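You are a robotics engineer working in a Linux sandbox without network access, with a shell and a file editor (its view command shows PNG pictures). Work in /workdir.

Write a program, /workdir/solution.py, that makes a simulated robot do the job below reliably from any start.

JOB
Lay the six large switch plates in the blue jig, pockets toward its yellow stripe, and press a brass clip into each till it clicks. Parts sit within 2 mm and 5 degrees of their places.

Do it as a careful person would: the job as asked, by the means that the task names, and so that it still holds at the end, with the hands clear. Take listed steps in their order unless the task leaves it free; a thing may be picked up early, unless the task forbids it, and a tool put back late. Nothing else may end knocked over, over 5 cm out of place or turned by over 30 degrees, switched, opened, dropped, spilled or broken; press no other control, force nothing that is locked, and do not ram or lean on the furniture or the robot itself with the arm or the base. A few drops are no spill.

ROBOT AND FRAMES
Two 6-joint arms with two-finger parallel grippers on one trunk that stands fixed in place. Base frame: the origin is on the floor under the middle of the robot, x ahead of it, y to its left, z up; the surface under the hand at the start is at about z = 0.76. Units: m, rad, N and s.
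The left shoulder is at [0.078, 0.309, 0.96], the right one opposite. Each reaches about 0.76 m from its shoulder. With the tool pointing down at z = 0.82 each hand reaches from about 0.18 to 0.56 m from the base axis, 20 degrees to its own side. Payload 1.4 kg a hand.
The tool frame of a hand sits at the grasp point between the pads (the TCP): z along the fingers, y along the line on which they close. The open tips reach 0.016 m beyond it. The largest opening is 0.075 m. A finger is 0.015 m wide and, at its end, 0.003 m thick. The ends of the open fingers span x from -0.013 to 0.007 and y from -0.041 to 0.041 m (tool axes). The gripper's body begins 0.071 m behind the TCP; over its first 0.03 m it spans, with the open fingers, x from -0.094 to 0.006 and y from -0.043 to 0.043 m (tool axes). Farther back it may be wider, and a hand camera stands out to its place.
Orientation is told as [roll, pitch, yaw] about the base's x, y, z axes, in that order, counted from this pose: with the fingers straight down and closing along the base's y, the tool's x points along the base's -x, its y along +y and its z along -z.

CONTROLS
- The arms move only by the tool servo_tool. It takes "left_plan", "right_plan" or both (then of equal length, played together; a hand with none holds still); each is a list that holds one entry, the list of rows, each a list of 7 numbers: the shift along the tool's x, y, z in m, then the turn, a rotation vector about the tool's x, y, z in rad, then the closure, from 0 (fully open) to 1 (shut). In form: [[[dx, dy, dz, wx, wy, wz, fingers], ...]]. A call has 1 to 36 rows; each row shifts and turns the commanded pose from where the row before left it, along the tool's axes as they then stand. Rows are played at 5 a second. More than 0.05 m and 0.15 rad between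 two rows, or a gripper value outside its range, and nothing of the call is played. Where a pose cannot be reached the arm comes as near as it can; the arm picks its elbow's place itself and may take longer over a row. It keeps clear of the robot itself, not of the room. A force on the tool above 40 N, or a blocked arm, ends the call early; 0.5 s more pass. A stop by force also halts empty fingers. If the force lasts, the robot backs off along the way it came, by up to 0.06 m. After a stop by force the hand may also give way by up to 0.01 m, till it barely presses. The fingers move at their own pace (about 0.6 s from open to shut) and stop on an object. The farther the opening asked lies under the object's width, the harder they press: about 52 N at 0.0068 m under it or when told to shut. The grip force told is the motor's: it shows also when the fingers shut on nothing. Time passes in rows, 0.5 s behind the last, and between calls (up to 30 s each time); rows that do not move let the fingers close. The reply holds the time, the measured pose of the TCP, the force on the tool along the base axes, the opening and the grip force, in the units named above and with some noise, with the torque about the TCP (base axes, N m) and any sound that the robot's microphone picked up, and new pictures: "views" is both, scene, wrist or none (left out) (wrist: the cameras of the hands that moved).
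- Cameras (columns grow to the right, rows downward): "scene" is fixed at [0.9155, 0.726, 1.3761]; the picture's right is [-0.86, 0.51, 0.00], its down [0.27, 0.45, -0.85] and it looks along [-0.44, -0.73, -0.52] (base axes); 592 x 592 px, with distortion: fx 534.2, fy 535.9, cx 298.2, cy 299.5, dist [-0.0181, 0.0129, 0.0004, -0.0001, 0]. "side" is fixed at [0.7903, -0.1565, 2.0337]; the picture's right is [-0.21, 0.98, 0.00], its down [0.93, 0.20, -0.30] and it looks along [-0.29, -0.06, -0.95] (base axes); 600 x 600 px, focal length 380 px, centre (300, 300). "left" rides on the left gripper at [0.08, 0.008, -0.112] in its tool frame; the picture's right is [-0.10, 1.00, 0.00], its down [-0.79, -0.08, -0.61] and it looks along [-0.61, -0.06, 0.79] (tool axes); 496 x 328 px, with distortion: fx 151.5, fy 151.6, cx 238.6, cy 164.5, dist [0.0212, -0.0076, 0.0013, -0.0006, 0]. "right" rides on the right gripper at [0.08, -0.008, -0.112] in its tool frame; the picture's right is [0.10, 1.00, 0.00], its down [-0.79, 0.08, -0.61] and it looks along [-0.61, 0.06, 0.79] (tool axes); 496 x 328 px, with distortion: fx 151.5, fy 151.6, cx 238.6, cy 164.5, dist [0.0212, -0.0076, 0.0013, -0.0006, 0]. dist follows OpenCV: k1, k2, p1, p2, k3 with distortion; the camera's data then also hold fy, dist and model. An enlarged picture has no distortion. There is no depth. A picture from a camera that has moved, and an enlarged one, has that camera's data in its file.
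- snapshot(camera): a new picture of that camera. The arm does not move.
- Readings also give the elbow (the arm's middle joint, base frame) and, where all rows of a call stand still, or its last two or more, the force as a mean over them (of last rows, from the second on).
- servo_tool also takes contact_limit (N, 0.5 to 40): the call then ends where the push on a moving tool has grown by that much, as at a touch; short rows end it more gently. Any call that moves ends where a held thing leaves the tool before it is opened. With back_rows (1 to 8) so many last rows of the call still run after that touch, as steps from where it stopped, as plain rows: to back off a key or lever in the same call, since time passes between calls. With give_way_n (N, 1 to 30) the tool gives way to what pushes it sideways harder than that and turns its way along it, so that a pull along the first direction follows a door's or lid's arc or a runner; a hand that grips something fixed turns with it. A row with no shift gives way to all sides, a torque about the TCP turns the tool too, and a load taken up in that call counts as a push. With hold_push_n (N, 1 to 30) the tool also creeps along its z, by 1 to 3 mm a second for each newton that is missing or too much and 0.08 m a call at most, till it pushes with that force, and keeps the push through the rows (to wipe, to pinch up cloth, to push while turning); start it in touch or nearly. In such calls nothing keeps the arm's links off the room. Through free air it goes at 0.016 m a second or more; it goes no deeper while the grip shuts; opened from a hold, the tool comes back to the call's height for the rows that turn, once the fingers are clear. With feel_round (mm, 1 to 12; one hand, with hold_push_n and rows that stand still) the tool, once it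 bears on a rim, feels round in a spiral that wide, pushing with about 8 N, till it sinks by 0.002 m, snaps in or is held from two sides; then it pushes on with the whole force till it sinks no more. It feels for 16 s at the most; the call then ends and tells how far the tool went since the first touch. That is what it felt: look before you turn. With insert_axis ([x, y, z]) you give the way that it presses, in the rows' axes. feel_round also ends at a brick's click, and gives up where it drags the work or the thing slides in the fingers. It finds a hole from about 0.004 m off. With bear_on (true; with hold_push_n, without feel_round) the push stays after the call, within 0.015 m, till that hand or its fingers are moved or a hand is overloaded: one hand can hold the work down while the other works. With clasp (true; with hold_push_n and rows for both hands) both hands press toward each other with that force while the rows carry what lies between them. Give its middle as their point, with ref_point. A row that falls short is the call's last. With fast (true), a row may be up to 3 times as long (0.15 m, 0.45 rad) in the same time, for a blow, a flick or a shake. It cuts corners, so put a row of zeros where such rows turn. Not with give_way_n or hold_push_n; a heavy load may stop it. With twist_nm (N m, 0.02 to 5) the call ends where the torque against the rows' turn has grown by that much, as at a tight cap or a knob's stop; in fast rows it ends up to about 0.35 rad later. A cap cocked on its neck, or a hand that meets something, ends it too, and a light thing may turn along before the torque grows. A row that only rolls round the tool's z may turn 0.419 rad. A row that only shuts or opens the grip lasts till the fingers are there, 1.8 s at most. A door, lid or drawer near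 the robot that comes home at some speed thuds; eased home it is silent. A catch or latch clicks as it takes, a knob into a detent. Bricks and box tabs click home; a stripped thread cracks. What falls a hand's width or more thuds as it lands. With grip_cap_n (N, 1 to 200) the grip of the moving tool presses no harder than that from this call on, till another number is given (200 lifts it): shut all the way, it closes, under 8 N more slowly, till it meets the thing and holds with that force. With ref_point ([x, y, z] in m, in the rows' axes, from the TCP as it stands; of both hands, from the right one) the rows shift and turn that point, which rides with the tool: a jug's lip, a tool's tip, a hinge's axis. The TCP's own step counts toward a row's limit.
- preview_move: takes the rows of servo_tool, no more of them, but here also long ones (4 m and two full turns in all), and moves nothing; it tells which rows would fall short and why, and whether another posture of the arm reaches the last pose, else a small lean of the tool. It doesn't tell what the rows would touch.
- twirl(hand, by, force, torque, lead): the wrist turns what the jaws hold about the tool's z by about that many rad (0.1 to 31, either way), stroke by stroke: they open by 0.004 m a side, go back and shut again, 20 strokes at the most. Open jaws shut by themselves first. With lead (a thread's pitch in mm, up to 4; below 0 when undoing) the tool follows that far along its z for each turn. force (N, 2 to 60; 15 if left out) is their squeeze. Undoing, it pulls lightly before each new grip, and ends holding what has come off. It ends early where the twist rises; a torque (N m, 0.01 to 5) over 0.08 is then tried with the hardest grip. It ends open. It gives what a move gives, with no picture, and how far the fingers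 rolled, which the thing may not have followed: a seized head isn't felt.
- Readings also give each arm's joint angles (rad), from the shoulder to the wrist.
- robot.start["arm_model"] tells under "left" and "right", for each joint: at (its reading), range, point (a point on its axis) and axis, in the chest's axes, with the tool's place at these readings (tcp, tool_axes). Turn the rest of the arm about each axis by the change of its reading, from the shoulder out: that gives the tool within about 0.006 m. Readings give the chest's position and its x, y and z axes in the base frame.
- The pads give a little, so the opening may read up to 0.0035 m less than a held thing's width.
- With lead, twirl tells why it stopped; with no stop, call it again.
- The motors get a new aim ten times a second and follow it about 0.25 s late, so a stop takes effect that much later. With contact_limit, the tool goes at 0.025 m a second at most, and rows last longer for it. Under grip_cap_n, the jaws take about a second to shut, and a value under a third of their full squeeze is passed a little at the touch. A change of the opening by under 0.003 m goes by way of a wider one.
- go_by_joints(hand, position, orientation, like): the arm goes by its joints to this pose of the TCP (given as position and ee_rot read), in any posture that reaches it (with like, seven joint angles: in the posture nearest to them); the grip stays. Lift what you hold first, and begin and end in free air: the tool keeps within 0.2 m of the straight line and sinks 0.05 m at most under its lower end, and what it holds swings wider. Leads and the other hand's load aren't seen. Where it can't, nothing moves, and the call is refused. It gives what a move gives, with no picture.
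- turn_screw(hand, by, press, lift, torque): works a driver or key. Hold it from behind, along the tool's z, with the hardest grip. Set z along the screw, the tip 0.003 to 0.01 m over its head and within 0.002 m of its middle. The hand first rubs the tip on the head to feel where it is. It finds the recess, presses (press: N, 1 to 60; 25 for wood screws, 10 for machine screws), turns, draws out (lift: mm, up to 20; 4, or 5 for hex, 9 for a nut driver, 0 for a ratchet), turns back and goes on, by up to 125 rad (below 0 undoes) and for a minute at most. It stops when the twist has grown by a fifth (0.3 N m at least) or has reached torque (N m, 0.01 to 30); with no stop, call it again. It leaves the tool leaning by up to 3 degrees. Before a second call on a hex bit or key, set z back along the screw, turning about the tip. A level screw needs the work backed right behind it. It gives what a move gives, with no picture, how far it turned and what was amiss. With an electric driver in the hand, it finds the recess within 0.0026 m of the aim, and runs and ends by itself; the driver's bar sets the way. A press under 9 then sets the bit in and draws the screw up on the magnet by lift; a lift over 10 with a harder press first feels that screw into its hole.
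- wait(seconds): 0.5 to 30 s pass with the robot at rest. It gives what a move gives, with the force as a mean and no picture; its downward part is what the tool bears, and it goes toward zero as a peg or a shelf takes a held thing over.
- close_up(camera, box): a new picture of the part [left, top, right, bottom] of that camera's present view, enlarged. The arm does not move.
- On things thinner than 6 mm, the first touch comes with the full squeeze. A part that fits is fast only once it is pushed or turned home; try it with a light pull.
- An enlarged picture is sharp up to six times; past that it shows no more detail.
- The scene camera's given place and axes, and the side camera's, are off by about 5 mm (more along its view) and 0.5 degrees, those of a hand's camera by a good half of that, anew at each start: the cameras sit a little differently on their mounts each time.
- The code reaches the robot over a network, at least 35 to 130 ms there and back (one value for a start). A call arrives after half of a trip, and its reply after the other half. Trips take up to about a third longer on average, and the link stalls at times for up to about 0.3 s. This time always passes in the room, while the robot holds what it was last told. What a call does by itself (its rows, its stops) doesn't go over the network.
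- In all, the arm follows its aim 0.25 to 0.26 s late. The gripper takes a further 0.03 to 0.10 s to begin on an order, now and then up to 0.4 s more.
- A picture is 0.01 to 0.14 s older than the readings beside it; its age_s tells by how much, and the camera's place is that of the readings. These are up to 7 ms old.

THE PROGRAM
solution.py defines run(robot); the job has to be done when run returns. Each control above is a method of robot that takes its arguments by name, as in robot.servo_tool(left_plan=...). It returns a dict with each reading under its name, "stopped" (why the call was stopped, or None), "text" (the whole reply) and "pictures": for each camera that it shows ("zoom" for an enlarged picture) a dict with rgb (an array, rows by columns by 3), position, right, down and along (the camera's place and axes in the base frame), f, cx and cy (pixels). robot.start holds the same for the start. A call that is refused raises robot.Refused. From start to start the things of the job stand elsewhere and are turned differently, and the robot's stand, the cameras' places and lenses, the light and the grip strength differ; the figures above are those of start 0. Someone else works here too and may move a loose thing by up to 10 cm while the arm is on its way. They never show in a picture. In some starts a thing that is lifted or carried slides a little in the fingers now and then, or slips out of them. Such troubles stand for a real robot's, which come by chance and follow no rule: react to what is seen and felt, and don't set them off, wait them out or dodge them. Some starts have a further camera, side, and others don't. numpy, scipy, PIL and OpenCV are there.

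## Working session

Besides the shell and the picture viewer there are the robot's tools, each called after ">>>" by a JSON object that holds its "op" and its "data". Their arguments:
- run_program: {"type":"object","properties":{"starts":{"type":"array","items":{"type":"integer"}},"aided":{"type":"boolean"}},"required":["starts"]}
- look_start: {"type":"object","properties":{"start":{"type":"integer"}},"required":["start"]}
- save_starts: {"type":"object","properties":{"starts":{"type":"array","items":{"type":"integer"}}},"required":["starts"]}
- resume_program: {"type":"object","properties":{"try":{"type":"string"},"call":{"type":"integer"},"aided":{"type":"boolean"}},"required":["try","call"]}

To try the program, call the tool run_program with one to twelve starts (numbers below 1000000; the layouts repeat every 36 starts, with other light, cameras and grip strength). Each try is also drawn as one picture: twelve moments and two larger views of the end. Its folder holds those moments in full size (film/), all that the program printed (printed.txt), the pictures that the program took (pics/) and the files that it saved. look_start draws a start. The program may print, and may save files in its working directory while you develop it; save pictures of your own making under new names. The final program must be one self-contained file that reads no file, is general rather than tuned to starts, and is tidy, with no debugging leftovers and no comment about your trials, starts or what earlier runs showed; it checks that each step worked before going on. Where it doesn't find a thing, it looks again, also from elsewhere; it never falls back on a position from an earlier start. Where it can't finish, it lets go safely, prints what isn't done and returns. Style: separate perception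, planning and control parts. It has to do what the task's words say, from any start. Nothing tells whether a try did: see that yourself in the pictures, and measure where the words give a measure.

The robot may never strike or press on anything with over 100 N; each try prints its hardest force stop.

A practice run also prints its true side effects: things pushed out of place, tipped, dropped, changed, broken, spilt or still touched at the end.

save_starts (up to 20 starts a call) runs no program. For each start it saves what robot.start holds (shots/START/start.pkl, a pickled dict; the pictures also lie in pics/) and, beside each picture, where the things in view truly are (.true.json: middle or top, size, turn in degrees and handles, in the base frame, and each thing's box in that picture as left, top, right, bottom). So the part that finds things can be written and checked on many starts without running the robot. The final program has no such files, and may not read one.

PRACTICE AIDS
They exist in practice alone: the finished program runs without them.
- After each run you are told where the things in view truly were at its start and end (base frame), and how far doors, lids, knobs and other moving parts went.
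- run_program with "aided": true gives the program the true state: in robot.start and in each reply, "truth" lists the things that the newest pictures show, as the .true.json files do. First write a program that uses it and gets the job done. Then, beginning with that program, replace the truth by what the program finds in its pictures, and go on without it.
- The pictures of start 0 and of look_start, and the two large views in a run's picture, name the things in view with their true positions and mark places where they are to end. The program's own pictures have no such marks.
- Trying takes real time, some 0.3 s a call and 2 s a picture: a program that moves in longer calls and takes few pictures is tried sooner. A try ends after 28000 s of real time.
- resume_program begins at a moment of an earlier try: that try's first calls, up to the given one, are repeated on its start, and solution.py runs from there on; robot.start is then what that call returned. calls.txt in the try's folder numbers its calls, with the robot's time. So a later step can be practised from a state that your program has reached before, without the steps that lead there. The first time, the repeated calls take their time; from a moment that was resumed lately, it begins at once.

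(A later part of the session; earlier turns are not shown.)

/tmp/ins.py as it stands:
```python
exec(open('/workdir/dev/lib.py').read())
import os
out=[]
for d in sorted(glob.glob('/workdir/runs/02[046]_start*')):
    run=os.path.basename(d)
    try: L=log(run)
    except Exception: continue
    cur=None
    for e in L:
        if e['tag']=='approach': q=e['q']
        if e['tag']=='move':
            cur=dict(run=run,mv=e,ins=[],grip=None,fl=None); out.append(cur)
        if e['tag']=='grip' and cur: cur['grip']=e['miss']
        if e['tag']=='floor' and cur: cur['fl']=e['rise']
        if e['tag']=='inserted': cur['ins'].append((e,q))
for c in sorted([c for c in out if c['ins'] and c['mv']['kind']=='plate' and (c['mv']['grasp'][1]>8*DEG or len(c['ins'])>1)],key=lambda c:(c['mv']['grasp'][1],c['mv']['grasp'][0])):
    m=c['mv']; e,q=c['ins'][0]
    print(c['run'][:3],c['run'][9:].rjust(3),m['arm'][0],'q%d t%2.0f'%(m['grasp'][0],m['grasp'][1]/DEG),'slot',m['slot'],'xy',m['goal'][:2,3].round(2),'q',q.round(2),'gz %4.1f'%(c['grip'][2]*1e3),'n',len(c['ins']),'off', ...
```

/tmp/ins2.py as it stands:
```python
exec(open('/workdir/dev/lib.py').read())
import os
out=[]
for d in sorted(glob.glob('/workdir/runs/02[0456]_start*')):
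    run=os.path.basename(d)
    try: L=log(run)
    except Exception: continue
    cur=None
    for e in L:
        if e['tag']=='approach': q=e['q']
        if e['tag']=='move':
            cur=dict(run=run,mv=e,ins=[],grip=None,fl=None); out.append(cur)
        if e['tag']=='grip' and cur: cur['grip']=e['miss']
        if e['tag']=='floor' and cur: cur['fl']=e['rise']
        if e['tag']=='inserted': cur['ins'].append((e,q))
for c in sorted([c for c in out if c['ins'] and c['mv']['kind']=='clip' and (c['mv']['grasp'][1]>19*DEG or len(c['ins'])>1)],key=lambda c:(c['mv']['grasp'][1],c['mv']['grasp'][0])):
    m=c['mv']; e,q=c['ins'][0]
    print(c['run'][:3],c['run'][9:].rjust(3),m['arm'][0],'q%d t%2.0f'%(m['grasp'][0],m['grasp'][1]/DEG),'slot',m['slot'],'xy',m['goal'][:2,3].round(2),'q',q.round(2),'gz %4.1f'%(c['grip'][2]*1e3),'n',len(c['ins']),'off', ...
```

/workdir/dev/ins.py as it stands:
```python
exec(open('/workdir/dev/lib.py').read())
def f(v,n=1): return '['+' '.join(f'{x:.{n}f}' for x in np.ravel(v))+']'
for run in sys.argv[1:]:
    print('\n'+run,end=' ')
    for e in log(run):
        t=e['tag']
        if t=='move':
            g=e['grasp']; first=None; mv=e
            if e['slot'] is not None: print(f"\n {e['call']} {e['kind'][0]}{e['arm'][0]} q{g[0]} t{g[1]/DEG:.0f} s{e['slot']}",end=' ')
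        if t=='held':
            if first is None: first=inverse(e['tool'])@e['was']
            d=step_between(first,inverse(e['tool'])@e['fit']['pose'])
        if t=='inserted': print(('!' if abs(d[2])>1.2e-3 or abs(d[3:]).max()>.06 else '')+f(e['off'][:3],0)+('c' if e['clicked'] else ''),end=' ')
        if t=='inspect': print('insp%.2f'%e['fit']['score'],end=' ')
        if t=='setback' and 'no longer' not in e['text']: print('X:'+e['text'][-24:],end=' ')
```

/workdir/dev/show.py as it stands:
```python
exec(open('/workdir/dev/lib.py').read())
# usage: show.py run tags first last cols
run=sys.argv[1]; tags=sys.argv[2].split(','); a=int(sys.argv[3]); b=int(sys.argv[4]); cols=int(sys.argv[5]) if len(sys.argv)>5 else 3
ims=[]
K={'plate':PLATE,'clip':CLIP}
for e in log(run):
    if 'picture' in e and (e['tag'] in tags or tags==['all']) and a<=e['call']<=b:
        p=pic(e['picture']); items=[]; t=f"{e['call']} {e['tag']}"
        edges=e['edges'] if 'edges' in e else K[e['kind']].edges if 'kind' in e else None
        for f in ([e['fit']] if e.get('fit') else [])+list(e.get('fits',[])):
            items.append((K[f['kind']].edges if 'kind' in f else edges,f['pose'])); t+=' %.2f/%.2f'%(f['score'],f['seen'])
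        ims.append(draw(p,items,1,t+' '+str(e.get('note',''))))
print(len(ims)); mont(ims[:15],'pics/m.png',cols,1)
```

```bash
cd /workdir && grep -n "^def \|^class " src/b_see.py; sed -n '/^def fit_held/,/^def find_fingertips/p' src/b_see.py | head -220
```

```text
7:def line_edges(start, end, pieces, trim, normal=(0, 0, 1), facing=0.0):
18:def rectangle_edges(x0, x1, half_y, z, pieces, trim, walls=0, face=1, facing=0.0, y=0.0):
29:def upper_edges(size):
36:class Kind:
60:def plate_edges():
70:def clip_edges():
107:def slot_pose(slot):
112:def seat_pose(kind, slot):
117:def jig_outline(z, **showing):
121:def jig_edges(filled=()):
133:class Picture:
224:class Fit:
232:def best_of(fits):
236:def find_edges(image, hidden, ends, reach):
262:def fit_edges(picture, edges, start, spread, reaches, image=None, covers=()):
290:def edge_field(image, valid, blur):
301:class Overhead:
337:def jig_stencil(yaw, cell):
347:def outline_stencil(top):
361:def fit_jig(picture, guess):
372:def track_jig(picture, guess, filled, covers=()):
379:def find_jig(picture):
391:def likeness(picture, kind, poses):
420:def fit_part(picture, kind, guess, spread=UPRIGHT, slack=1.5 * MM, covers=()):
428:def around(pose, *choices):
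436:def fit_best(picture, kind, guesses, spread=UPRIGHT, count=3, covers=()):
455:def lying_spread(pose):
462:def fit_lying(picture, kind, guess):
469:def fit_held(picture, kind, guess, quarter, thorough):
494:def outline_fits(picture, seat, covers=()):
516:def plate_sits(picture, seat, clips):
526:def clip_sits(picture, seat):
532:def plate_candidates(picture, centre, half, floor, known, top=PLATE_TOP):
545:def clip_candidates(picture, centre, half, floor, known, largest=np.inf):
556:def either_way(picture, fit, spread):
562:def top_mark(picture, kind, pose):
574:def plate_is_tipped(picture, pose):
582:def covers_brass(picture, pose, known):
595:def likeliest(picture, kind, fits, known):
603:def upright_plates(picture, centre, half, known):
612:def upright_clips(picture, centre, half, known):
619:def fit_tipped(picture, kind, places, turns, known):
625:def tipped_plates(picture, centre, half, known):
635:def tipped_clips(picture, centre, half, known):
643:def askew_plates(picture, centre, half, known):
657:def askew_clips(picture, centre, half, known):
667:def apart(picture, pose, jig):
681:def distinct(picture, kind, fits):
694:def clear_of_jig(picture, kind, pose, jig):
704:def find_parts(picture, kind, centre, half, jig, filled, askew):
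728:class Clutter:
755:def find_fingertips(picture, jig):
773:def fingertip_points(opening):
778:class Calibration:
def fit_held(picture, kind, guess, quarter, thorough):
    """Refine the pose of a part in the fingers, which close along its y axis if `quarter` is even.

    One picture does not tell how deep the part sits, so that is kept.  If `thorough`,
    it may have slid far across the fingers or turned between them.
    """
    axis = 1 - quarter % 2
    spread = np.array([2 * MM, 2 * MM, 0.3 * MM, 0.01, 0.01, 0.01])
    spread[axis], spread[3 + axis] = 0.4 * MM, 0.02

    def search(slides, turns):
        steps = [slides * MM, slides * MM, [0], [0], [0]]
        steps[axis], steps[3 + axis] = [0], turns
        return fit_best(picture, kind, around(guess, *steps), spread)

    if not thorough:
        return fit_part(picture, kind, guess, spread, 0.8 * MM)
    fit = search(np.arange(-3, 3.1, 0.5), [0])
    if fit.score < 0.75:
        slid = search(np.arange(-12, 12.1, 0.5), np.arange(-8, 9) * 0.05)
        if slid.score > max(fit.score + 0.2, 0.7):
            return slid
    return fit


def outline_fits(picture, seat, covers=()):
    """Tell whether a plate's outline against the jig is that of a seated one.

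    At the pocket's end more is allowed, since blue and yellow blur to grey there.
    """
    hidden, backdrop = picture.hidden | picture.silhouette(covers, 4), picture.colours.max(2)
    sight = carry(inverse(seat), picture.pose[:3, 3])
    across, misses = np.linspace(-3, 3, 25) * MM, []
    for axis, side, half in itertools.product((0, 1), (-1, 1), (-1, 1)):
        points = np.empty((3, len(across), 3))
        points[..., axis] = side * (PLATE.size[axis] / 2 + across)
        points[..., 1 - axis] = half * PLATE.size[1 - axis] * np.array([[0.2], [0.3], [0.4]])
        points[..., 2] = PLATE.seat_depth if side * sight[axis] > PLATE.size[axis] / 2 else PLATE.size[2]
        pixels = picture.project(carry(seat, points))
        shown = ~picture.sample(hidden, pixels, 1).any(1)
        if shown.any():
            miss = np.median(0.5 - picture.sample(backdrop, pixels).mean(1)[shown]) * np.ptp(across)
            misses.append(miss - 0.7 * MM * (axis == 0 and side > 0))
    DBG('outline', picture=picture, seat=seat, misses=np.array(misses) * 1e3, covers=covers)
    return len(misses) >= 4 and np.abs(misses).max() < 1.5 * MM


def plate_sits(picture, seat, clips):
    """Tell whether a plate lies flat in its seat; with clips in the way, its slope is harder to see."""
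    fit = fit_part(picture, PLATE, seat, SEATED, covers=clips)
    off = step_between(seat, fit.pose)
    DBG('inspect', picture=picture, fit=fit, kind=PLATE, off=off * 1e3)
    slopes = (0.13, 0.07) if clips else (0.08, 0.035)
    level = (np.abs(off) < (2 * MM, 2 * MM, 2.5 * MM, *slopes, 0.06)).all()
    return outline_fits(picture, seat, clips) and level and fit.score > 0.55


def clip_sits(picture, seat):
    fit = fit_part(picture, CLIP, seat, SEATED)
    DBG('inspect', picture=picture, fit=fit, kind=CLIP, off=step_between(seat, fit.pose) * 1e3)
    return fit.score > 0.35 and distance(seat, fit.pose) < 3 * MM


def plate_candidates(picture, centre, half, floor, known, top=PLATE_TOP):
    """Poses on a floor over which the edges of a plate's upper face seem to show, outside some known solids."""
    height = top[0, 2]
    overhead = Overhead(picture, centre, half + 0.03, floor + height, 1 * MM)
    unknown = overhead.warp(picture.silhouette(known, 2)) == 0
    edges = edge_field(overhead.warp(picture.soft), overhead.valid, 0.8) * unknown[..., None]
    calm = np.clip(1.6 - 2 * cv2.blur(np.linalg.norm(edges, axis=2), (25, 25)), 0, 1)
    pale = cv2.dilate(1 - overhead.warp(picture.colours.max(2)), np.ones((5, 5)))
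    yaws = np.arange(0, 360, 5) * DEG
    matches = overhead.search(edges * (calm * pale)[..., None], outline_stencil(top), yaws, 0.012, 8)
    return [raised(pose, -height) for score, pose in matches if score > 0.15]


def clip_candidates(picture, centre, half, floor, known, largest=np.inf):
    """Places of spots of brass, outside some known solids and outside patches over the `largest` area."""
    overhead = Overhead(picture, centre, half + 0.02, floor + CLIP.size[2] / 2, 1 * MM)
    brass = overhead.warp(picture.colours[..., 1] * (picture.silhouette(known, 2) == 0))
    _, patches, stats, _ = cv2.connectedComponentsWithStats((brass > 0.5).astype(np.uint8))
    brass[(patches > 0) & (stats[patches, cv2.CC_STAT_AREA] * overhead.cell ** 2 > largest)] = 0
    spots = cv2.GaussianBlur(brass, (0, 0), 6) - cv2.GaussianBlur(brass, (0, 0), 16)
    peaks = overhead.peaks(spots, 0.014, 10)
    return [make_pose((*overhead.points[cell][:2], floor)) for cell, score in peaks if score > 0.12]


def either_way(picture, fit, spread):
    """A plate's fit or the one turned round about the pocket, which may suit a partly hidden plate better."""
    turned = fit.pose @ make_pose((2 * CLIP_IN_PLATE[0, 3], 0, 0), rot_z(np.pi))
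    return best_of([fit, fit_part(picture, PLATE, turned, spread)])


def top_mark(picture, kind, pose):
    """How clearly the mark of a part's top shows, from 0 to 1: a plate's pocket, or the notch between a clip's lips."""
    if kind is PLATE:
        return fit_edges(picture, np.array(POCKET_EDGES), pose, SEATED / 5, (2, 1.5)).score
    side, contrasts = np.sign(carry(inverse(pose), picture.pose[:3, 3])[1]), []
    for y, z in ((6.4, 11), (6.4, 11.5), (5, 11.5)):
        line = grid((-8.5, -7.5, -6.5, -3.5, -2, 0, 2, 3.5, 6.5, 7.5, 8.5), [side * y], [z])
        left, notch, right = np.split(picture.sample(picture.soft, picture.project(carry(pose, line))[None])[0], (3, 8))
        contrasts.append(min(np.linalg.norm(notch - lip.mean(0), axis=1).mean() for lip in (left, right)))
    return min(max(contrasts) / 0.2, 1)


def plate_is_tipped(picture, pose):
    """Tell whether all four sides of a tipped plate's upper face show, and no pocket where it should have none."""
    foot, size = lying_frame(pose, PLATE.size)
    sides = [fit_edges(picture, side, foot, SEATED / 5, (2, 1.5)).score for side in np.split(upper_edges(size), 4)]
    pockets = [top_mark(picture, PLATE, PLATE.turned(pose, flip)) for flip in (rot_x(np.pi), rot_y(np.pi))]
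    return min(sides) > 0.5 and max(pockets) < POCKET_SHOWS


def covers_brass(picture, pose, known):
    """How well a clip's outline suits the patch of brass under it, from 0 to 1."""
    solid, shown = [carry(pose, CLIP.corners)], (picture.hidden | picture.silhouette(known, 2)) == 0
    outline = picture.silhouette(solid, 0) > 0
    _, patches = cv2.connectedComponents(picture.silhouette(solid, 7 * picture.scale(pose))
                                         * (shown & (picture.colours[..., 1] > 0.5)))
    pixels = cv2.findNonZero(np.isin(patches, patches[outline & (patches > 0)]).astype(np.uint8))
    if pixels is None:
        return 0.0
    patch = cv2.fillConvexPoly(np.zeros_like(picture.hidden), cv2.convexHull(pixels), 1) > 0
    return (patch & outline & shown).sum() / ((patch | outline) & shown).sum()


def likeliest(picture, kind, fits, known):
    """Of some fits to one part that differ in where its top is, the best one in a list, or an empty list."""
    suits = [covers_brass(picture, fit.pose, known) if kind is CLIP else 1.0 for fit in fits]
    merits = [fit.score * suit * (1 + top_mark(picture, kind, fit.pose)) for fit, suit in zip(fits, suits)]
    best = np.argmax(merits)
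    return [fits[best]] * int(suits[best] > 0.7)


def upright_plates(picture, centre, half, known):
    steps = np.arange(-3, 4) * 1.2 * MM
    for start in plate_candidates(picture, centre, half, TABLE_Z, known):
        guesses = around(start, steps, steps, [0], [0], [0], (-0.05, 0, 0.05, np.pi))
        fit = either_way(picture, fit_best(picture, PLATE, guesses, count=2), UPRIGHT)
        if top_mark(picture, PLATE, fit.pose) > POCKET_SHOWS:
            yield fit


def upright_clips(picture, centre, half, known):
    steps = np.arange(-7, 8) * 1.2 * MM
    for start in clip_candidates(picture, centre, half, TABLE_Z, known):
        guesses = around(start, steps, steps, [0], [0], [0], np.arange(0, 180, 10) * DEG)
        yield fit_best(picture, CLIP, guesses, count=2)


def fit_tipped(picture, kind, places, turns, known):
    """Fit a part that lies at one of some places on the table after one of some turns; gives a list of at most one fit."""
    poses = [resting_pose(kind.size, turn) for turn in turns]
    return likeliest(picture, kind, [fit_best(picture, kind, places @ pose, lying_spread(pose), 4) for pose in poses], known)


def tipped_plates(picture, centre, half, known):
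    steps = np.arange(-4, 5) * 1.3 * MM
    on_side = [rot_z(yaw) @ rot_x(roll) for yaw in (0, np.pi) for roll in (np.pi / 2, -np.pi / 2)]
    for turns in (on_side, [rot_x(np.pi)]):
        top = upper_edges(np.abs(turns[0]) @ PLATE.size)
        for start in plate_candidates(picture, centre, half, TABLE_Z, known, top)[:5]:
            places = around(start, steps, steps, [0], [0], [0], (-0.06, 0, 0.06))
            yield from (fit for fit in fit_tipped(picture, PLATE, places, turns, known) if plate_is_tipped(picture, fit.pose))


def tipped_clips(picture, centre, half, known):
    steps = np.arange(-6, 7) * 1.2 * MM
    turns = [rot_x(quarter * np.pi / 2) for quarter in (1, 2, 3)]
    for start in clip_candidates(picture, centre, half, TABLE_Z, known, LARGEST_CLIP_PATCH)[:4]:
        places = around(start, steps, steps, [0], [0], [0], np.arange(0, 180, 7.5) * DEG)
        yield from fit_tipped(picture, CLIP, places, turns, known)


def askew_plates(picture, centre, half, known):
    steps, top = np.arange(-2, 3) * 1.8 * MM, make_pose((0, 0, PLATE.size[2]))
    for start in plate_candidates(picture, centre, half, TABLE_Z + 10 * MM, known)[:5]:
        guesses = [around(picture.slid(start @ top, rise) @ make_pose(rotation=rot_z(turn)), steps, steps, [0],
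                          np.arange(-2, 3) * 0.2, np.arange(-3, 4) * 0.12, (-0.08, 0, 0.08)) @ inverse(top)
                   for rise in (-6 * MM, 5 * MM) for turn in (0, np.pi)]
        fit = best_of(fit_best(picture, PLATE, some, ASKEW, 2) for some in guesses)
        fit = either_way(picture, fit_part(picture, PLATE, fit.pose, ASKEW, 2.5 * MM), ASKEW)
        if top_mark(picture, PLATE, fit.pose) < POCKET_SHOWS:
            fit = fit_part(picture, PLATE, PLATE.turned(fit.pose, rot_x(np.pi)), ASKEW)
        if fit.pose[2, 2] > 0 or plate_is_tipped(picture, fit.pose):
            yield fit


def askew_clips(picture, centre, half, known):
    steps = np.arange(-4, 5) * 1.6 * MM
    tumbles = [rot_y(pitch) @ rot_x(roll) for pitch in (-0.4, 0, 0.4) for roll in np.linspace(0, np.pi, 9)]
    tumbles += [rot_y(pitch) for pitch in np.linspace(0.8, 2.35, 5)]
    for start in clip_candidates(picture, centre, half, TABLE_Z + 12 * MM, known, LARGEST_CLIP_PATCH)[:3]:
        places = around(start, steps, steps, [0], [0], [0], np.arange(0, 360, 12) * DEG)
        fits = [fit_best(picture, CLIP, CLIP.turned(places, tumble), ASKEW, 1) for tumble in tumbles]
        yield from likeliest(picture, CLIP, [fit_part(picture, CLIP, fit.pose, ASKEW) for fit in fits] + fits, known)


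def apart(picture, pose, jig):
    """How plain a plate's rim and the table round it look, from 0 to 1; on a heap of other things they do not."""
    foot, size = lying_frame(pose, PLATE.size)
    inset = np.array([9, 9, 0]) * MM
    rim = PLATE_RIM * (size - inset) / (PLATE.size - inset)
    known = picture.silhouette([carry(jig, JIG_CORNERS)], 12) | picture.silhouette([carry(pose, PLATE.corners)], 3)
    roughness, level = picture.roughness(pose), 0.0
    for points, hidden in ((rim, picture.hidden), (PLATE_SURROUND, picture.hidden | known)):
        pixels = picture.project(carry(foot, points))[None]
        shown = picture.sample(hidden, pixels, 1) == 0
        level += picture.sample(roughness, pixels)[shown].sum() / max(shown.sum(), 10)
    return np.clip((0.035 - level) / 0.021, 0, 1)


def distinct(picture, kind, fits):
    """The convincing ones among some fits, one for each place in the picture."""
    found, places = [], []
    for fit in sorted(fits, key=lambda fit: 0.08 * fit.askew - fit.score):
        middle = fit.pose @ kind.middle
        place = picture.slid(middle, TABLE_Z - middle[2, 3])
        convincing = fit.score > (0.6 if fit.askew and kind is CLIP else 0.67) and fit.seen > 0.8
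        if convincing and all(distance(place, other) > 0.9 * kind.size[1] for other in places):
```

```bash
cd /workdir && sed -n 34,132p src/b_see.py; sed -n 386,468p src/b_see.py
```

```text
@dataclass(eq=False)
class Kind:
    """A kind of part: its size, the turn that maps it on itself, and its edges."""
    name: str
    size: np.ndarray
    period: float
    seat_depth: float
    edges: np.ndarray

    @property
    def corners(self):
        return box_corners(self.size[0] / 2, self.size[1] / 2, 0, self.size[2])

    @property
    def middle(self):
        return make_pose((0, 0, self.size[2] / 2))

    def turned(self, pose, turn):
        """A part's pose after a turn about its middle."""
        return pose @ self.middle @ make_pose(rotation=turn) @ inverse(self.middle)


POCKET_EDGES = rectangle_edges(-1.3, 20.55, 6.95, 10, (5, 4), 1)


def plate_edges():
    edges = rectangle_edges(-27.8, 27.8, 12.35, 10, (8, 4), 2) + POCKET_EDGES
    edges += rectangle_edges(-27.8, 27.8, 12.35, 10, (8, 4), 2, walls=1, facing=0.8)
    edges += rectangle_edges(-27.5, 27.5, 12.25, 0, (8, 4), 2, walls=1, facing=0.15)
    edges += rectangle_edges(-27.5, 27.5, 12.25, 0, (8, 4), 2, face=-1, facing=0.1)
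    for sx, sy in itertools.product((-1, 1), repeat=2):
        edges += line_edges((sx * 27.8, sy * 12.35, 0), (sx * 27.8, sy * 12.35, 10), 2, 1.5, (0, sy, 0), 0.8)
    return np.array(edges)


def clip_edges():
    edges = rectangle_edges(5, 10.3, 6.4, 12, (2, 4), 0.6) + rectangle_edges(-10.3, -5, 6.4, 12, (2, 4), 0.6)
    edges += rectangle_edges(-10.3, 10.3, 6.3, 0.4, (6, 4), 1, walls=1, facing=0.1)
    edges += rectangle_edges(-10.3, 10.3, 6.3, 0.4, (6, 4), 1, face=-1, facing=0.1)
    for sign in (-1, 1):
        edges += line_edges((-5, sign * 6.3, 11), (5, sign * 6.3, 11), 2, 1)
        edges += line_edges((-5, sign * 6.4, 11), (5, sign * 6.4, 11), 2, 1, (0, sign, 0), 0.5)
        edges += line_edges((sign * 10.4, -6.4, 12), (sign * 10.4, 6.4, 12), 2, 1, (sign, 0, 0), 0.5)
    for sx, sy in itertools.product((-1, 1), repeat=2):
        edges += line_edges((sx * 5, sy * 6.4, 12), (sx * 10.4, sy * 6.4, 12), 1, 0.6, (0, sy, 0), 0.5)
        for normal in ((sx, 0, 0), (0, sy, 0)):
            edges += line_edges((sx * 10.5, sy * 6.5, 0), (sx * 10.5, sy * 6.5, 11), 2, 1, normal, 0.1)
    return np.array(edges)


PLATE = Kind("plate", np.array([56, 25, 10]) * MM, 2 * np.pi, 4 * MM, plate_edges())
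CLIP = Kind("clip", np.array([21, 13, 12]) * MM, np.pi, 5 * MM, clip_edges())
CLIP_IN_PLATE = make_pose((9.65 * MM, 0, PLATE.size[2] - CLIP.seat_depth))
PLATE_TOP = PLATE.edges[PLATE.edges[:, 8] == 1]
POCKET_SHOWS = 0.45
LARGEST_CLIP_PATCH = (40 * MM) ** 2
PLATE_RIM = np.r_[grid(range(-24, 25, 4), (-9.7, 9.7), [10]), grid((-24, 24), (-5, 0, 5), [10])]
PLATE_SURROUND = np.r_[grid(range(-34, 35, 2), (-24, -21, 21, 24), [5]), grid((-39, -36, 36, 39), range(-18, 19, 2), [5])]

# Standard deviations of the pose of a part that stands on the table, lies anyhow, or should be in its seat.
UPRIGHT = np.array([5 * MM, 5 * MM, 2.5 * MM, 0.012, 0.012, 0.15])
ASKEW = np.array([6 * MM, 6 * MM, 6 * MM, 0.2, 0.2, 0.2])
SEATED = np.array([2 * MM, 2 * MM, 1 * MM, 0.08, 0.05, 0.05])

SLOTS = range(6)
SLOT_PITCH = 42 * MM
JIG_SIZE = np.array([90, 275.2, 12]) * MM
JIG_CORNERS = box_corners(JIG_SIZE[0] / 2, JIG_SIZE[1] / 2, -JIG_SIZE[2], 0)
JIG_TOP = JIG_CORNERS[1::2]
STRIPE = box_corners(6.5 * MM, 0.123, 0, 0) + (36.5 * MM, 0, 0)


def slot_pose(slot):
    """Where a plate sits in the jig's frame."""
    return make_pose((0, (slot - 2.5) * SLOT_PITCH, -PLATE.seat_depth))


def seat_pose(kind, slot):
    """Where a part of either kind belongs in the jig's frame."""
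    return slot_pose(slot) if kind is PLATE else slot_pose(slot) @ CLIP_IN_PLATE


def jig_outline(z, **showing):
    return rectangle_edges(-45, 45, 137.6, z, (6, 24), 6, **showing)


def jig_edges(filled=()):
    """Edges of the jig, with those of plates in the slots that are filled."""
    edges = jig_outline(0) + jig_outline(-12, walls=1, facing=0.2) + rectangle_edges(31.8, 41.2, 120.5, 0, (1, 24), 1)
    for slot in SLOTS:
        y = slot_pose(slot)[1, 3] / MM
        if slot in filled:
            edges += rectangle_edges(-28, 28, 12.5, 6, (4, 2), 2, y=y)
        else:
            edges += rectangle_edges(-28.5, 28.5, 13.05, 0, (4, 2), 2, walls=-1, facing=0.3, y=y)
    return np.array(edges)


        return None
    fit = fit_jig(picture, guess)
    return fit if fit.score > 0.75 and fit.seen > 0.5 else None


def likeness(picture, kind, poses):
    """How well the colours suit a part at each of some poses, from 0 to 1.

    A plate's rim is neither blue nor brass.  A clip is brass, which may
    glare or look dark; its top has a steel ball between two posts, and its other faces are plain.
    """
    def grade(image, points, worst, best, normal=None, facing=0.0):
        pixels = picture.project_each(poses, points)
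        values = np.ma.array(picture.sample(image, pixels), mask=picture.sample(picture.hidden, pixels, 1) > 0)
        grades = np.clip((values.mean(1).filled(best) - worst) / (best - worst), 0, 1)
        return grades if normal is None else np.where(sight @ normal > facing, grades, 1)

    sight = picture.seen_from(poses)
    sight /= np.linalg.norm(sight, axis=1, keepdims=True)
    if kind is PLATE:
        return grade(picture.colours.max(2), PLATE_RIM, 0.85, 0.2)
    scale, roughness = picture.scale(poses[0]), picture.roughness(poses[0])
    brass = picture.colours[..., 1]
    bright = np.maximum(brass, picture.glare)
    ball = np.r_[grid((-1.5, 0, 1.5), [0], [11.5]), grid([0], (-1.5, 1.5), [11.5])]
    grades = (grade(np.maximum(bright, picture.grey < 0.42), grid((-9, 0, 9), (-5, 5), [3]), 0.2, 0.6)
              * grade(bright, grid((-9, -6.5, 6.5, 9), (-4.5, 0, 4.5), [12]), 0.4, 0.8, (0, 0, 1), 0.3)
              * grade(cv2.GaussianBlur(brass, (0, 0), 0.5 * scale), ball, 1.0, 0.35, (0, 0, 1), 0.45))
    for normal in np.array([(1, 0, 0), (-1, 0, 0), (0, 1, 0), (0, -1, 0), (0, 0, -1)]):
        face = grid(*[[side] if side else (-0.45, 0, 0.45) for side in normal]) / MM * kind.size / 2
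        grades *= grade(roughness, face + (0, 0, kind.size[2] / 2), 0.06, 0.025, normal, 0.5)
    return grades


def fit_part(picture, kind, guess, spread=UPRIGHT, slack=1.5 * MM, covers=()):
    """Refine the pose of a part that is within about `slack` of the guess."""
    reaches = np.geomspace(max(slack / MM * picture.scale(guess), 2), 1.3, 5)
    fit = fit_edges(picture, kind.edges, guess, spread, reaches, covers=covers)
    fit.score *= likeness(picture, kind, fit.pose[None])[0]
    return fit


def around(pose, *choices):
    """All poses got by nudging one with up to six lists of steps, one list for each axis."""
    steps = np.array(list(itertools.product(*choices, *[[0.0]] * (6 - len(choices)))))
    changes = np.tile(np.eye(4), (len(steps), 1, 1))
    changes[:, :3, :3], changes[:, :3, 3] = Rotation.from_rotvec(steps[:, 3:]).as_matrix(), steps[:, :3]
    return pose @ changes


def fit_best(picture, kind, guesses, spread=UPRIGHT, count=3, covers=()):
    """Fit a part from those few of many guessed poses whose edges suit the picture best."""
    directions = edge_field(picture.soft, picture.hidden == 0, max(0.8, 0.45 * picture.scale(guesses[0])))
    starts, ends, normals, least = np.split(kind.edges, (3, 6, 9), axis=1)
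    sight = picture.seen_from(guesses)
    shown = sight @ normals.T - (starts * normals).sum(1) > np.linalg.norm(sight, axis=1, keepdims=True) * least.T
    starts, ends = picture.project_each(guesses, starts), picture.project_each(guesses, ends)
    doubled = 2 * np.arctan2(*np.moveaxis(ends - starts, 2, 0))
    found = picture.sample(directions, (starts + ends) / 2)
    agreement = (found[..., 0] * np.cos(doubled) + found[..., 1] * np.sin(doubled)) * shown
    scores = agreement.sum(1) / np.sqrt(shown.sum(1) + 10) * likeness(picture, kind, guesses)
    fits, corners = [], carry_each(guesses, kind.corners)
    for _ in range(count):
        best = scores.argmax()
        fits.append(fit_part(picture, kind, guesses[best], spread, 1 * MM, covers=covers))
        scores[np.abs(corners - corners[best]).max((1, 2)) < 3 * MM] = -np.inf
    return best_of(fits)


def lying_spread(pose):
    """Standard deviations for a loose part; up and down they are small if it lies level on any of its faces."""
    upward = np.abs(pose[2, :3]) > 0.9
    level = np.r_[np.where(upward, UPRIGHT[2], UPRIGHT[0]), np.where(upward, UPRIGHT[5], UPRIGHT[3])]
    return level if lies_level(pose) else ASKEW


def fit_lying(picture, kind, guess):
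    """Refine the pose of a loose part from a close view."""
    steps = np.arange(-6, 7) * MM
    turns = around(make_pose(guess[:3, 3]), steps, steps, np.array([-4, -1, 2]) * MM, [0], [0], (-0.07, 0, 0.07))
    return fit_best(picture, kind, turns @ make_pose(rotation=guess[:3, :3]), lying_spread(guess))
```

```bash
cd /workdir && export OMP_NUM_THREADS=1; for r in 202 209 210 200; do echo == $r; python3 dev/trace.py 029_start$r | grep -B1 -A1 "SETBACK" | grep -v "^--" | cut -c1-700; done; sed -i 's/02\[046\]_start/029_start/' /tmp/ins.py; sed -i 's/02\[0456\]_start/029_start/' /tmp/ins2.py; python3 /tmp/ins.py; echo; python3 /tmp/ins2.py
```

```text
== 202
146 t368 plate r q0 t0 a0 g8.0 [0.430 -0.373 0.761]>0 hov 1.00[0.3 -1.5 -0.0] a fl-1.1 a grip[-2.9 -0.3 -0.0] o-0.9 h0.90 a a <159 stopped in row 7 (right hand): the held thing left the tool; the commanded pose is now the measured one> 
  159 SETBACK the right arm stopped: stopped in row 7 (right hand): the held thing left the tool; the commanded pose is now the measured one CHK1 insp0.78[-0.2 0.4 -0.0][38 15 1] ol0.8/8 
166 t424 plate r q0 t0 a0 g8.0 [0.399 -0.206 0.772]>[0.40 -0.30] hov 1.00[-0.5 1.4 -1.3] a grip[1.0 1.0 2.2] o-0.7 
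== 209
225 t588 plate l q1 t21 a0 g8.0 [0.528 0.014 0.759]>5 hov 0.96[2.5 -1.6 -1.7] a fl-0.5 a grip[-1.5 2.0 -0.1] o-1.2 h1.00[0.1 2.8 0.0][14 -6 3] j1.00[-0.0 -2.0 -0.8] a a a h0.83 j1.00[-0.0 -2.1 -1.5] IN[-0.2 2.2 -0.2] ol2.7/4 h1.00 a h0.80 j1.00[0.0 -2.1 -1.5] IN[-0.2 2.1 -0.1] ol2.7/5 h1.00 a h0.84 j0.96[1.5 -2.4 -0.4] IN[0.5 2.2 -0.5] ol1.6/4 h1.00 a h0.83 j0.96[1.5 -2.5 -0.5] IN[0.4 2.0 -0.5] ol1.7/4 
  264 SETBACK the plate does not go into its seat CHK4 insp0.91[-0.4 -0.3 0.3][-24 -4 2] ol0.9/8 
278 t719 plate l q0 t0 a0 g8.0 [0.382 0.300 0.760]>5 hov 0.91[-1.1 1.6 0.5] a fl-1.3 a grip[-1.1 0.6 -0.9] o-1.2 h0.91 a a h1.00 IN[-0.1 0.5 0.7] CHK5 insp0.91[-0.1 0.4 0.0][-4 -1 0] ol0.5/8 
372 t946 clip l q2 t0 a0 g8.0 [0.511 0.327 0.760]>2 hov 0.06[4.2 7.3 -1.1] 
  375 SETBACK the clip is not under the hand 
378 t959 clip l q2 t0 a0 g8.0 [0.529 0.391 0.760]>3 hov 0.94[1.2 -1.6 -1.7] a fl-0.9 a grip[-1.0 0.3 -0.6] o-0.9 h0.88 a a h0.46 IN[-0.7 -0.2 -0.1] p10:2N <394 heard: snap> p16:5Nclick CHK3 insp0.85[-0.3 -0.2 0.1][-13 -20 4] insp1.00[0.3 0.1 0.2][-3 -41 3] ol0.6/8 
  405 SETBACK a clip is no longer where it was 
409 t1049 clip l q2 t0 a0 g8.0 [0.460 0.374 0.760]>2 hov 0.97[0.8 -0.2 -0.2] a fl-1.4 a a grip[-0.6 0.3 -0.5] o-1.0 h0.81 j0.84[-1.4 0.7 -1.5] a a h0.39 IN[-0.2 -0.4 0.7] p10:4N <426 heard: snap> p16:5Nclick CHK2 insp0.80[0.0 -0.1 0.0][-10 -20 5] insp1.00[0.4 0.0 0.1][-5 -24 3] ol0.4/8 
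== 210
126 t320 plate r q0 t0 a0 g8.0 [0.439 -0.260 0.759]>2 hov 0.13[-5.7 -5.2 -0.6] 
  129 SETBACK the plate is not under the hand 
  138 SETBACK a plate is no longer where it was 
142 t398 plate r q0 t6 a0 g8.0 [0.505 -0.210 0.758]>4 hov 0.91[-1.7 1.4 0.9] a fl-0.9 a grip[0.5 -1.0 -0.3] o-1.0 h0.94 a a a a h0.87 IN[-0.7 -0.1 1.4] CHK4 insp0.93[-0.2 1.5 0.2][9 -2 2] ol1.4/8 
444 t1152 clip l q2 t21 a0 g8.0 [0.615 0.324 0.757]>2 hov 1.00[-3.6 0.3 -3.6] a a fl0.4 a grip[-0.1 0.6 1.5] o-0.8 h0.87 j0.86[-0.5 -0.8 -1.7] a a a h0.88 j0.86[-0.2 -1.6 -1.3] IN[-2.2 -0.2 0.3] p10:3N p16:5N p22:6N p28:9N p34:12N h1.00 j0.79[0.2 -0.6 -0.9] a h0.76 IN[-2.3 -0.4 0.3] h1.00 a h0.69 j0.79[0.1 -1.2 -1.2] IN[-3.5 -0.4 0.2] h0.88 a h0.75 IN[-3.6 -0.3 0.0] 
  489 SETBACK the clip does not go into its seat CHK1 insp0.97[0.1 0.1 0.5][-14 -5 -2] ol0.8/6 insp0.76[0.3 0.6 -0.1][14 -13 3] CHK2 insp0.89[-0.2 0.2 0.2][5 -2 -0] ol0.7/6 CHK3 insp0.78[0.4 -0.3 -0.4][24 -9 -2] ol0.7/6 insp0.67[0.4 0.0 -0.2][45 -16 7] 
509 t1285 clip r q0 t0 a0 g8.0 [0.297 -0.041 0.761]>2 hov 0.96[-0.0 -1.1 1.1] a a fl-0.1 a grip[-0.4 -1.3 -0.9] o-1.1 h0.85 a h0.53 j0.69[0.2 0.1 -1.4] IN[-1.0 -0.7 1.8] <524 heard: snap> p10:2Nclick CHK2 insp0.78[-0.1 -0.4 -0.2][-6 -20 3] insp0.92[0.5 -0.3 0.1][13 -50 -4] ol0.5/8 CHK0 insp0.84[-0.4 -0.5 0.1][12 -8 -2] ol0.7/6 insp0.78[-0.2 -0.6 -0.2][-6 -16 -1] CHK1 insp1.00[0.2 0.4 0.4][-10 -5 -1] ol1.1/6 insp0.75[0.4 1.0 -0.1][17 -14 2] CHK2 insp0.72[0.7 0.5 -0.7][67 -40 -7] ol0.5/6 insp0.72[-0.2 0.0 -0.2][33 -16 13] CHK3 insp0.78[0.4 -0.1 -0.5][19 -12 -3] ol0.6/6 insp0.63[0.3 -0.0 -0.3][23 -21 13] CHK4 insp0.69[0.3 -0.6 -0.1][-74 -19 0] ol0.4/6 insp0.78[0.2 -0.5 -0.1][-64 -18 0] CHK5 ins
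== 200
126 t330 plate r q0 t0 a0 g8.0 [0.434 -0.329 0.760]>1 hov 0.14[4.3 0.1 -1.1] 
  129 SETBACK the plate is not under the hand 
132 t347 plate r q0 t0 a0 g8.0 [0.497 -0.239 0.758]>3 hov 1.00[-0.1 0.6 1.1] a fl-1.2 a grip[-2.0 -1.3 0.0] o-1.2 h1.00 j1.00[0.3 -0.4 -1.7] a h0.94 IN[-0.5 -0.4 1.3] CHK3 insp0.89[-0.4 0.1 0.4][17 1 3] ol0.6/8 
152 t392 plate r q0 t3 a0 g8.0 [0.516 -0.280 0.758]>4 hov 0.93[0.8 0.0 0.7] a fl-0.8 a grip[-3.4 0.0 0.2] o-0.9 h0.96 j0.92[-0.5 0.2 -1.7] a a h0.88 IN[-0.6 -0.1 1.3] CHK4 insp0.91[-0.4 0.5 0.4][15 1 0] ol0.8/8 
  177 SETBACK a plate is no longer where it was 
181 t490 plate r q1 t0 a0 g8.0 [0.456 -0.414 0.760]>1 hov 1.00[-3.0 -2.4 0.3] a fl-1.3 a a grip[-2.4 0.9 -0.5] o-1.2 h0.98[-0.1 -0.9 0.1][26 -2 2] j0.84[2.0 -1.2 0.1] a a h0.81 IN[0.4 -1.3 0.4] CHK1 insp0.82[0.1 -0.6 0.2][18 0 -2] ol0.9/8 
384 t1007 clip r q1 t21 a4 g2.5 [0.442 0.092 0.759]>1 hov 1.00[0.9 -1.2 0.5] a a a a a a fl8.5 
  395 SETBACK the clip does not stand free on the table 
399 t1048 clip l q3 t21 a-4 g8.0 [0.438 0.092 0.758]>1 hov 0.95[1.4 4.7 1.8] a fl-3.0 a grip[-0.3 1.7 0.7] o-1.2 h0.92 a a h0.80 j0.95[0.9 1.7 -0.3] IN[-0.1 -1.2 -0.5] p10:2N <418 heard: snap> p16:1Nclick CHK1 insp0.64[0.1 -0.3 0.1][-18 -0 -10] insp0.80[0.2 0.4 0.6][-9 13 -1] ol0.6/8 
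029 211 r q0 t 0 slot 0 xy [ 0.38 -0.  ] q [ 0.66  0.81 -0.17 -0.84  0.08 -0.69] gz  1.0 n 3 off [-3.  -0.6  0.1] [-42.  22.   2.] F 1.0
029 211 l q0 t 0 slot 4 xy [0.38 0.16] q [-0.31  0.58  0.24 -0.95 -0.13  0.26] gz -0.2 n 2 off [1.6 0.5 4.5] [32.  9. -4.] F 4.5
029 205 r q1 t 0 slot 0 xy [ 0.39 -0.15] q [ 0.49  0.55  0.28 -0.93  0.07  1.11] gz  0.3 n 2 off [ 1.9 -0.2  4.2] [-40.   5.   6.] F 6.3
029 206 r q1 t 0 slot 1 xy [ 0.39 -0.06] q [ 0.68  0.66  0.08 -0.92  0.08  0.87] gz -0.9 n 2 off [ 2.  -0.   3.7] [-28.  10.   1.] F 4.5
029 210 r q3 t 0 slot 0 xy [ 0.39 -0.15] q [ 0.24  0.49  0.45 -1.    0.12 -1.83] gz -0.5 n 2 off [ 2.6 -0.2  4.6] [-38.   6.   4.] F 7.3
029 208 r q0 t 9 slot 4 xy [0.39 0.01] q [ 0.7   0.81 -0.16 -0.85 -0.06 -0.71] gz  0.4 n 1 off [ 0.2 -0.3  0.8] [-41.  16.  -2.] F 3.6
029 209 r q0 t 9 slot 1 xy [0.39 0.04] q [ 0.74  0.85 -0.25 -0.83 -0.05 -0.74] gz  0.3 n 1 off [-1.1 -0.1  1.5] [-42.  18.  -1.] F 1.7
029 210 r q0 t 9 slot 2 xy [ 0.39 -0.07] q [ 0.54  0.61  0.19 -1.05  0.   -0.57] gz -0.1 n 1 off [ 0.2 -0.2  1. ] [-40.  26.  -0.] F 3.4
029 206 r q1 t 9 slot 3 xy [0.39 0.02] q [ 0.78  0.75 -0.09 -0.97  0.18  0.76] gz -0.5 n 1 off [-0.1  0.8 -0.1] [-28.  21.  -0.] F 2.5
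029 205 r q0 t12 slot 5 xy [0.4  0.06] q [ 0.79  0.84 -0.23 -0.89 -0.1  -0.75] gz -1.1 n 1 off [-1.  -0.1  1. ] [-35.   8.   1.] F 2.5
029 206 r q0 t12 slot 4 xy [0.39 0.06] q [ 0.81  0.82 -0.2  -0.96 -0.07 -0.82] gz -1.0 n 1 off [-0.2 -0.3  0.4] [-37.   8.   1.] F 2.8
029 206 r q0 t12 slot 4 xy [0.39 0.06] q [ 0.81  0.83 -0.21 -0.95 -0.08 -0.85] gz  0.2 n 1 off [ 0.6 -0.6  0.4] [-43.  24. -13.] F 1.5
029 200 r q0 t15 slot 5 xy [0.4  0.05] q [ 0.81  0.79 -0.14 -1.   -0.15 -0.82] gz  0.1 n 1 off [-1.3 -0.   2.3] [-38.  24.   2.] F 3.8
029 203 r q0 t15 slot 3 xy [0.39 0.07] q [ 0.83  0.85 -0.26 -0.93 -0.16 -0.84] gz -0.2 n 1 off [-0.6 -0.1  1.3] [-33.  20.   0.] F 1.2
029 201 r q1 t15 slot 4 xy [0.4  0.07] q [ 0.82  0.83 -0.22 -0.95  0.2   0.75] gz  0.4 n 1 off [-0.1  0.8 -0.5] [-30.  18.   5.] F 1.7
029 209 r q1 t18 slot 2 xy [0.39 0.08] q [ 0.81  0.87 -0.27 -0.93  0.25  0.73] gz -0.9 n 1 off [0.4 0.5 0.4] [-32.  24.   6.] F 1.6
029 211 l q1 t18 slot 5 xy [0.38 0.21] q [-0.27  0.42  0.48 -0.95  0.18  1.8 ] gz  0.2 n 1 off [ 0.1  1.  -0.3] [34. 12. -2.] F 4.4
029 204 r q0 t21 slot 4 xy [0.4  0.06] q [ 0.81  0.81 -0.13 -1.03 -0.21 -0.83] gz  1.7 n 1 off [0.5 0.2 1.9] [-39.  13. -12.] F 2.1
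029 206 r q0 t21 slot 5 xy [0.39 0.1 ] q [ 0.91  0.87 -0.27 -1.02 -0.22 -0.9 ] gz -1.2 n 1 off [ 0.5 -0.2  0.5] [-43.  12.  -1.] F 2.2
029 207 r q0 t21 slot 4 xy [0.39 0.07] q [ 0.84  0.82 -0.16 -1.   -0.24 -0.77] gz  1.0 n 1 off [ 0.4 -0.5  0.8] [-43.  22.  -3.] F 2.2
029 201 r q1 t21 slot 5 xy [0.4  0.11] q [ 0.85  0.88 -0.29 -1.02  0.25  0.7 ] gz  0.1 n 1 off [ 0.1  1.5 -0.9] [-25.  16.   4.] F 1.3
029 203 r q1 t21 slot 4 xy [0.38 0.11] q [ 0.86  0.91 -0.34 -1.    0.25  0.64] gz -1.9 n 1 off [-0.3  1.8 -0.5] [-32.  19.   3.] F 1.5
029 204 r q1 t21 slot 5 xy [0.4 0.1] q [ 0.8   0.88 -0.26 -0.99  0.32  0.68] gz  0.5 n 1 off [0.3 0.6 0.2] [-19.  19.  -3.] F 1.8
029 208 r q1 t21 slot 5 xy [0.39 0.06] q [ 0.75  0.79 -0.1  -1.03  0.29  0.76] gz -0.6 n 1 off [0.2 1.2 0.2] [-31.  22.  -6.] F 1.4
029 209 l q1 t21 slot 5 xy [0.39 0.21] q [-0.3   0.42  0.45 -0.91  0.23  1.89] gz -0.1 n 4 off [-0.2  2.2 -0.2] [61. 20. -1.] F 2.9
029 209 r q1 t21 slot 3 xy [0.39 0.12] q [ 0.85  0.97 -0.44 -0.91  0.27  0.68] gz -0.1 n 1 off [-0.1  1.   0.2] [-37.  27.   3.] F 1.7
029 210 r q1 t21 slot 5 xy [0.39 0.06] q [ 0.75  0.77 -0.06 -1.08  0.33  0.74] gz  0.2 n 1 off [ 0.4 -1.4  1.6] [-45.  13.  -0.] F 3.0
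029 211 r q1 t21 slot 2 xy [0.38 0.08] q [ 0.82  0.76 -0.07 -1.17  0.3   0.64] gz  0.3 n 1 off [-0.1  1.5 -0. ] [-20.   9.   9.] F 1.9
029 211 r q1 t21 slot 3 xy [0.38 0.12] q [ 0.88  0.87 -0.27 -1.12  0.28  0.6 ] gz -0.3 n 1 off [0.2 1.1 0.1] [-28.  25.   5.] F 1.7

029 203 l q0 t 0 slot 5 xy [0.39 0.16] q [-0.28  0.47  0.4  -1.18 -0.19  0.29] gz  0.2 n 2 off [2.4 1.  4.2] [-11.  -1.   8.] F 3.9
029 206 l q0 t 0 slot 4 xy [0.4  0.06] q [-0.47  0.65  0.12 -0.99 -0.19  0.48] gz -0.5 n 4 off [0.5 0.3 0. ] [-15.  -1.   3.] F 3.0
029 206 r q0 t 0 slot 0 xy [ 0.4  -0.11] q [ 0.44  0.38  0.58 -1.47  0.1  -0.51] gz -2.0 n 4 off [17.6 10.2  9.2] [ 54. -72. -17.] F 9.7
029 206 l q0 t 0 slot 4 xy [0.4  0.06] q [-0.47  0.64  0.14 -1.01 -0.19  0.49] gz  0.8 n 4 off [-0.2  3.3 -4.3] [5. 6. 7.] F 0.7
029 211 l q0 t 0 slot 5 xy [0.39 0.21] q [-0.14  0.46  0.42 -1.14 -0.24  0.11] gz  0.3 n 2 off [2.4 0.8 4.3] [-8. -5.  2.] F 5.6
029 211 l q1 t 0 slot 1 xy [0.39 0.04] q [-0.71  0.6   0.16 -1.09 -0.1  -0.9 ] gz -0.8 n 2 off [-2.4 -0.2  3.4] [2. 9. 4.] F 2.8
029 203 l q0 t21 slot 1 xy [ 0.39 -0.01] q [-0.78  0.51  0.39 -1.53  0.2   0.77] gz -0.3 n 1 off [1.1 0.1 0.3] [-6. -4.  7.] F 2.2
029 201 l q2 t21 slot 1 xy [ 0.41 -0.06] q [-0.8   0.71  0.05 -1.26  0.19  0.81] gz -0.4 n 1 off [-1.2 -0.3  0.2] [11. -5. -1.] F 2.0
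029 202 l q2 t21 slot 3 xy [ 0.4  -0.08] q [-0.83  0.75  0.   -1.23  0.21  0.89] gz  0.5 n 1 off [-0.6 -0.6  0.1] [-0. 15.  3.] F 1.6
029 205 r q2 t21 slot 0 xy [ 0.4  -0.15] q [ 0.33  0.32  0.71 -1.6   0.05 -0.35] gz -0.1 n 1 off [-0.1  0.1  0.3] [-8. -2. 10.] F 3.1
029 207 l q2 t21 slot 0 xy [ 0.4 -0.1] q [-0.89  0.75 -0.04 -1.29  0.22  0.94] gz -0.1 n 2 off [-3.3 -0.6  4.6] [7. 9. 3.] F 1.8
029 210 l q2 t21 slot 2 xy [ 0.4  -0.07] q [-0.84  0.67  0.14 -1.4   0.2   0.83] gz  1.5 n 4 off [-2.2 -0.2  0.3] [12. 24.  6.] F 2.2
029 200 l q3 t21 slot 1 xy [ 0.41 -0.11] q [-0.81  0.82 -0.12 -1.22 -0.31 -0.74] gz  0.7 n 1 off [-0.1 -1.2 -0.5] [-14.  -3. -12.] F 1.1
029 202 l q3 t21 slot 2 xy [ 0.4  -0.12] q [-0.82  0.83 -0.15 -1.21 -0.29 -0.63] gz  0.1 n 1 off [ 0.2 -0.8  0.1] [-12.  -1.   2.] F 1.4
029 204 l q3 t21 slot 2 xy [ 0.41 -0.02] q [-0.68  0.58  0.28 -1.4  -0.38 -0.78] gz  0.1 n 1 off [-0.1 -1.8 -0.7] [-11.   3.  -7.] F 1.0
029 204 l q3 t21 slot 0 xy [ 0.41 -0.11] q [-0.81  0.75 -0.   -1.33 -0.31 -0.65] gz  0.1 n 1 off [-0.2 -2.4 -1.1] [-16.  -2.  -6.] F 0.8
```

```bash
cd /workdir && export OMP_NUM_THREADS=1; python3 dev/show.py 029_start209 held 235 264 3 && cp pics/m.png pics/m1.png; python3 dev/show.py 029_start210 held 452 489 3
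```

```text
8
8
```

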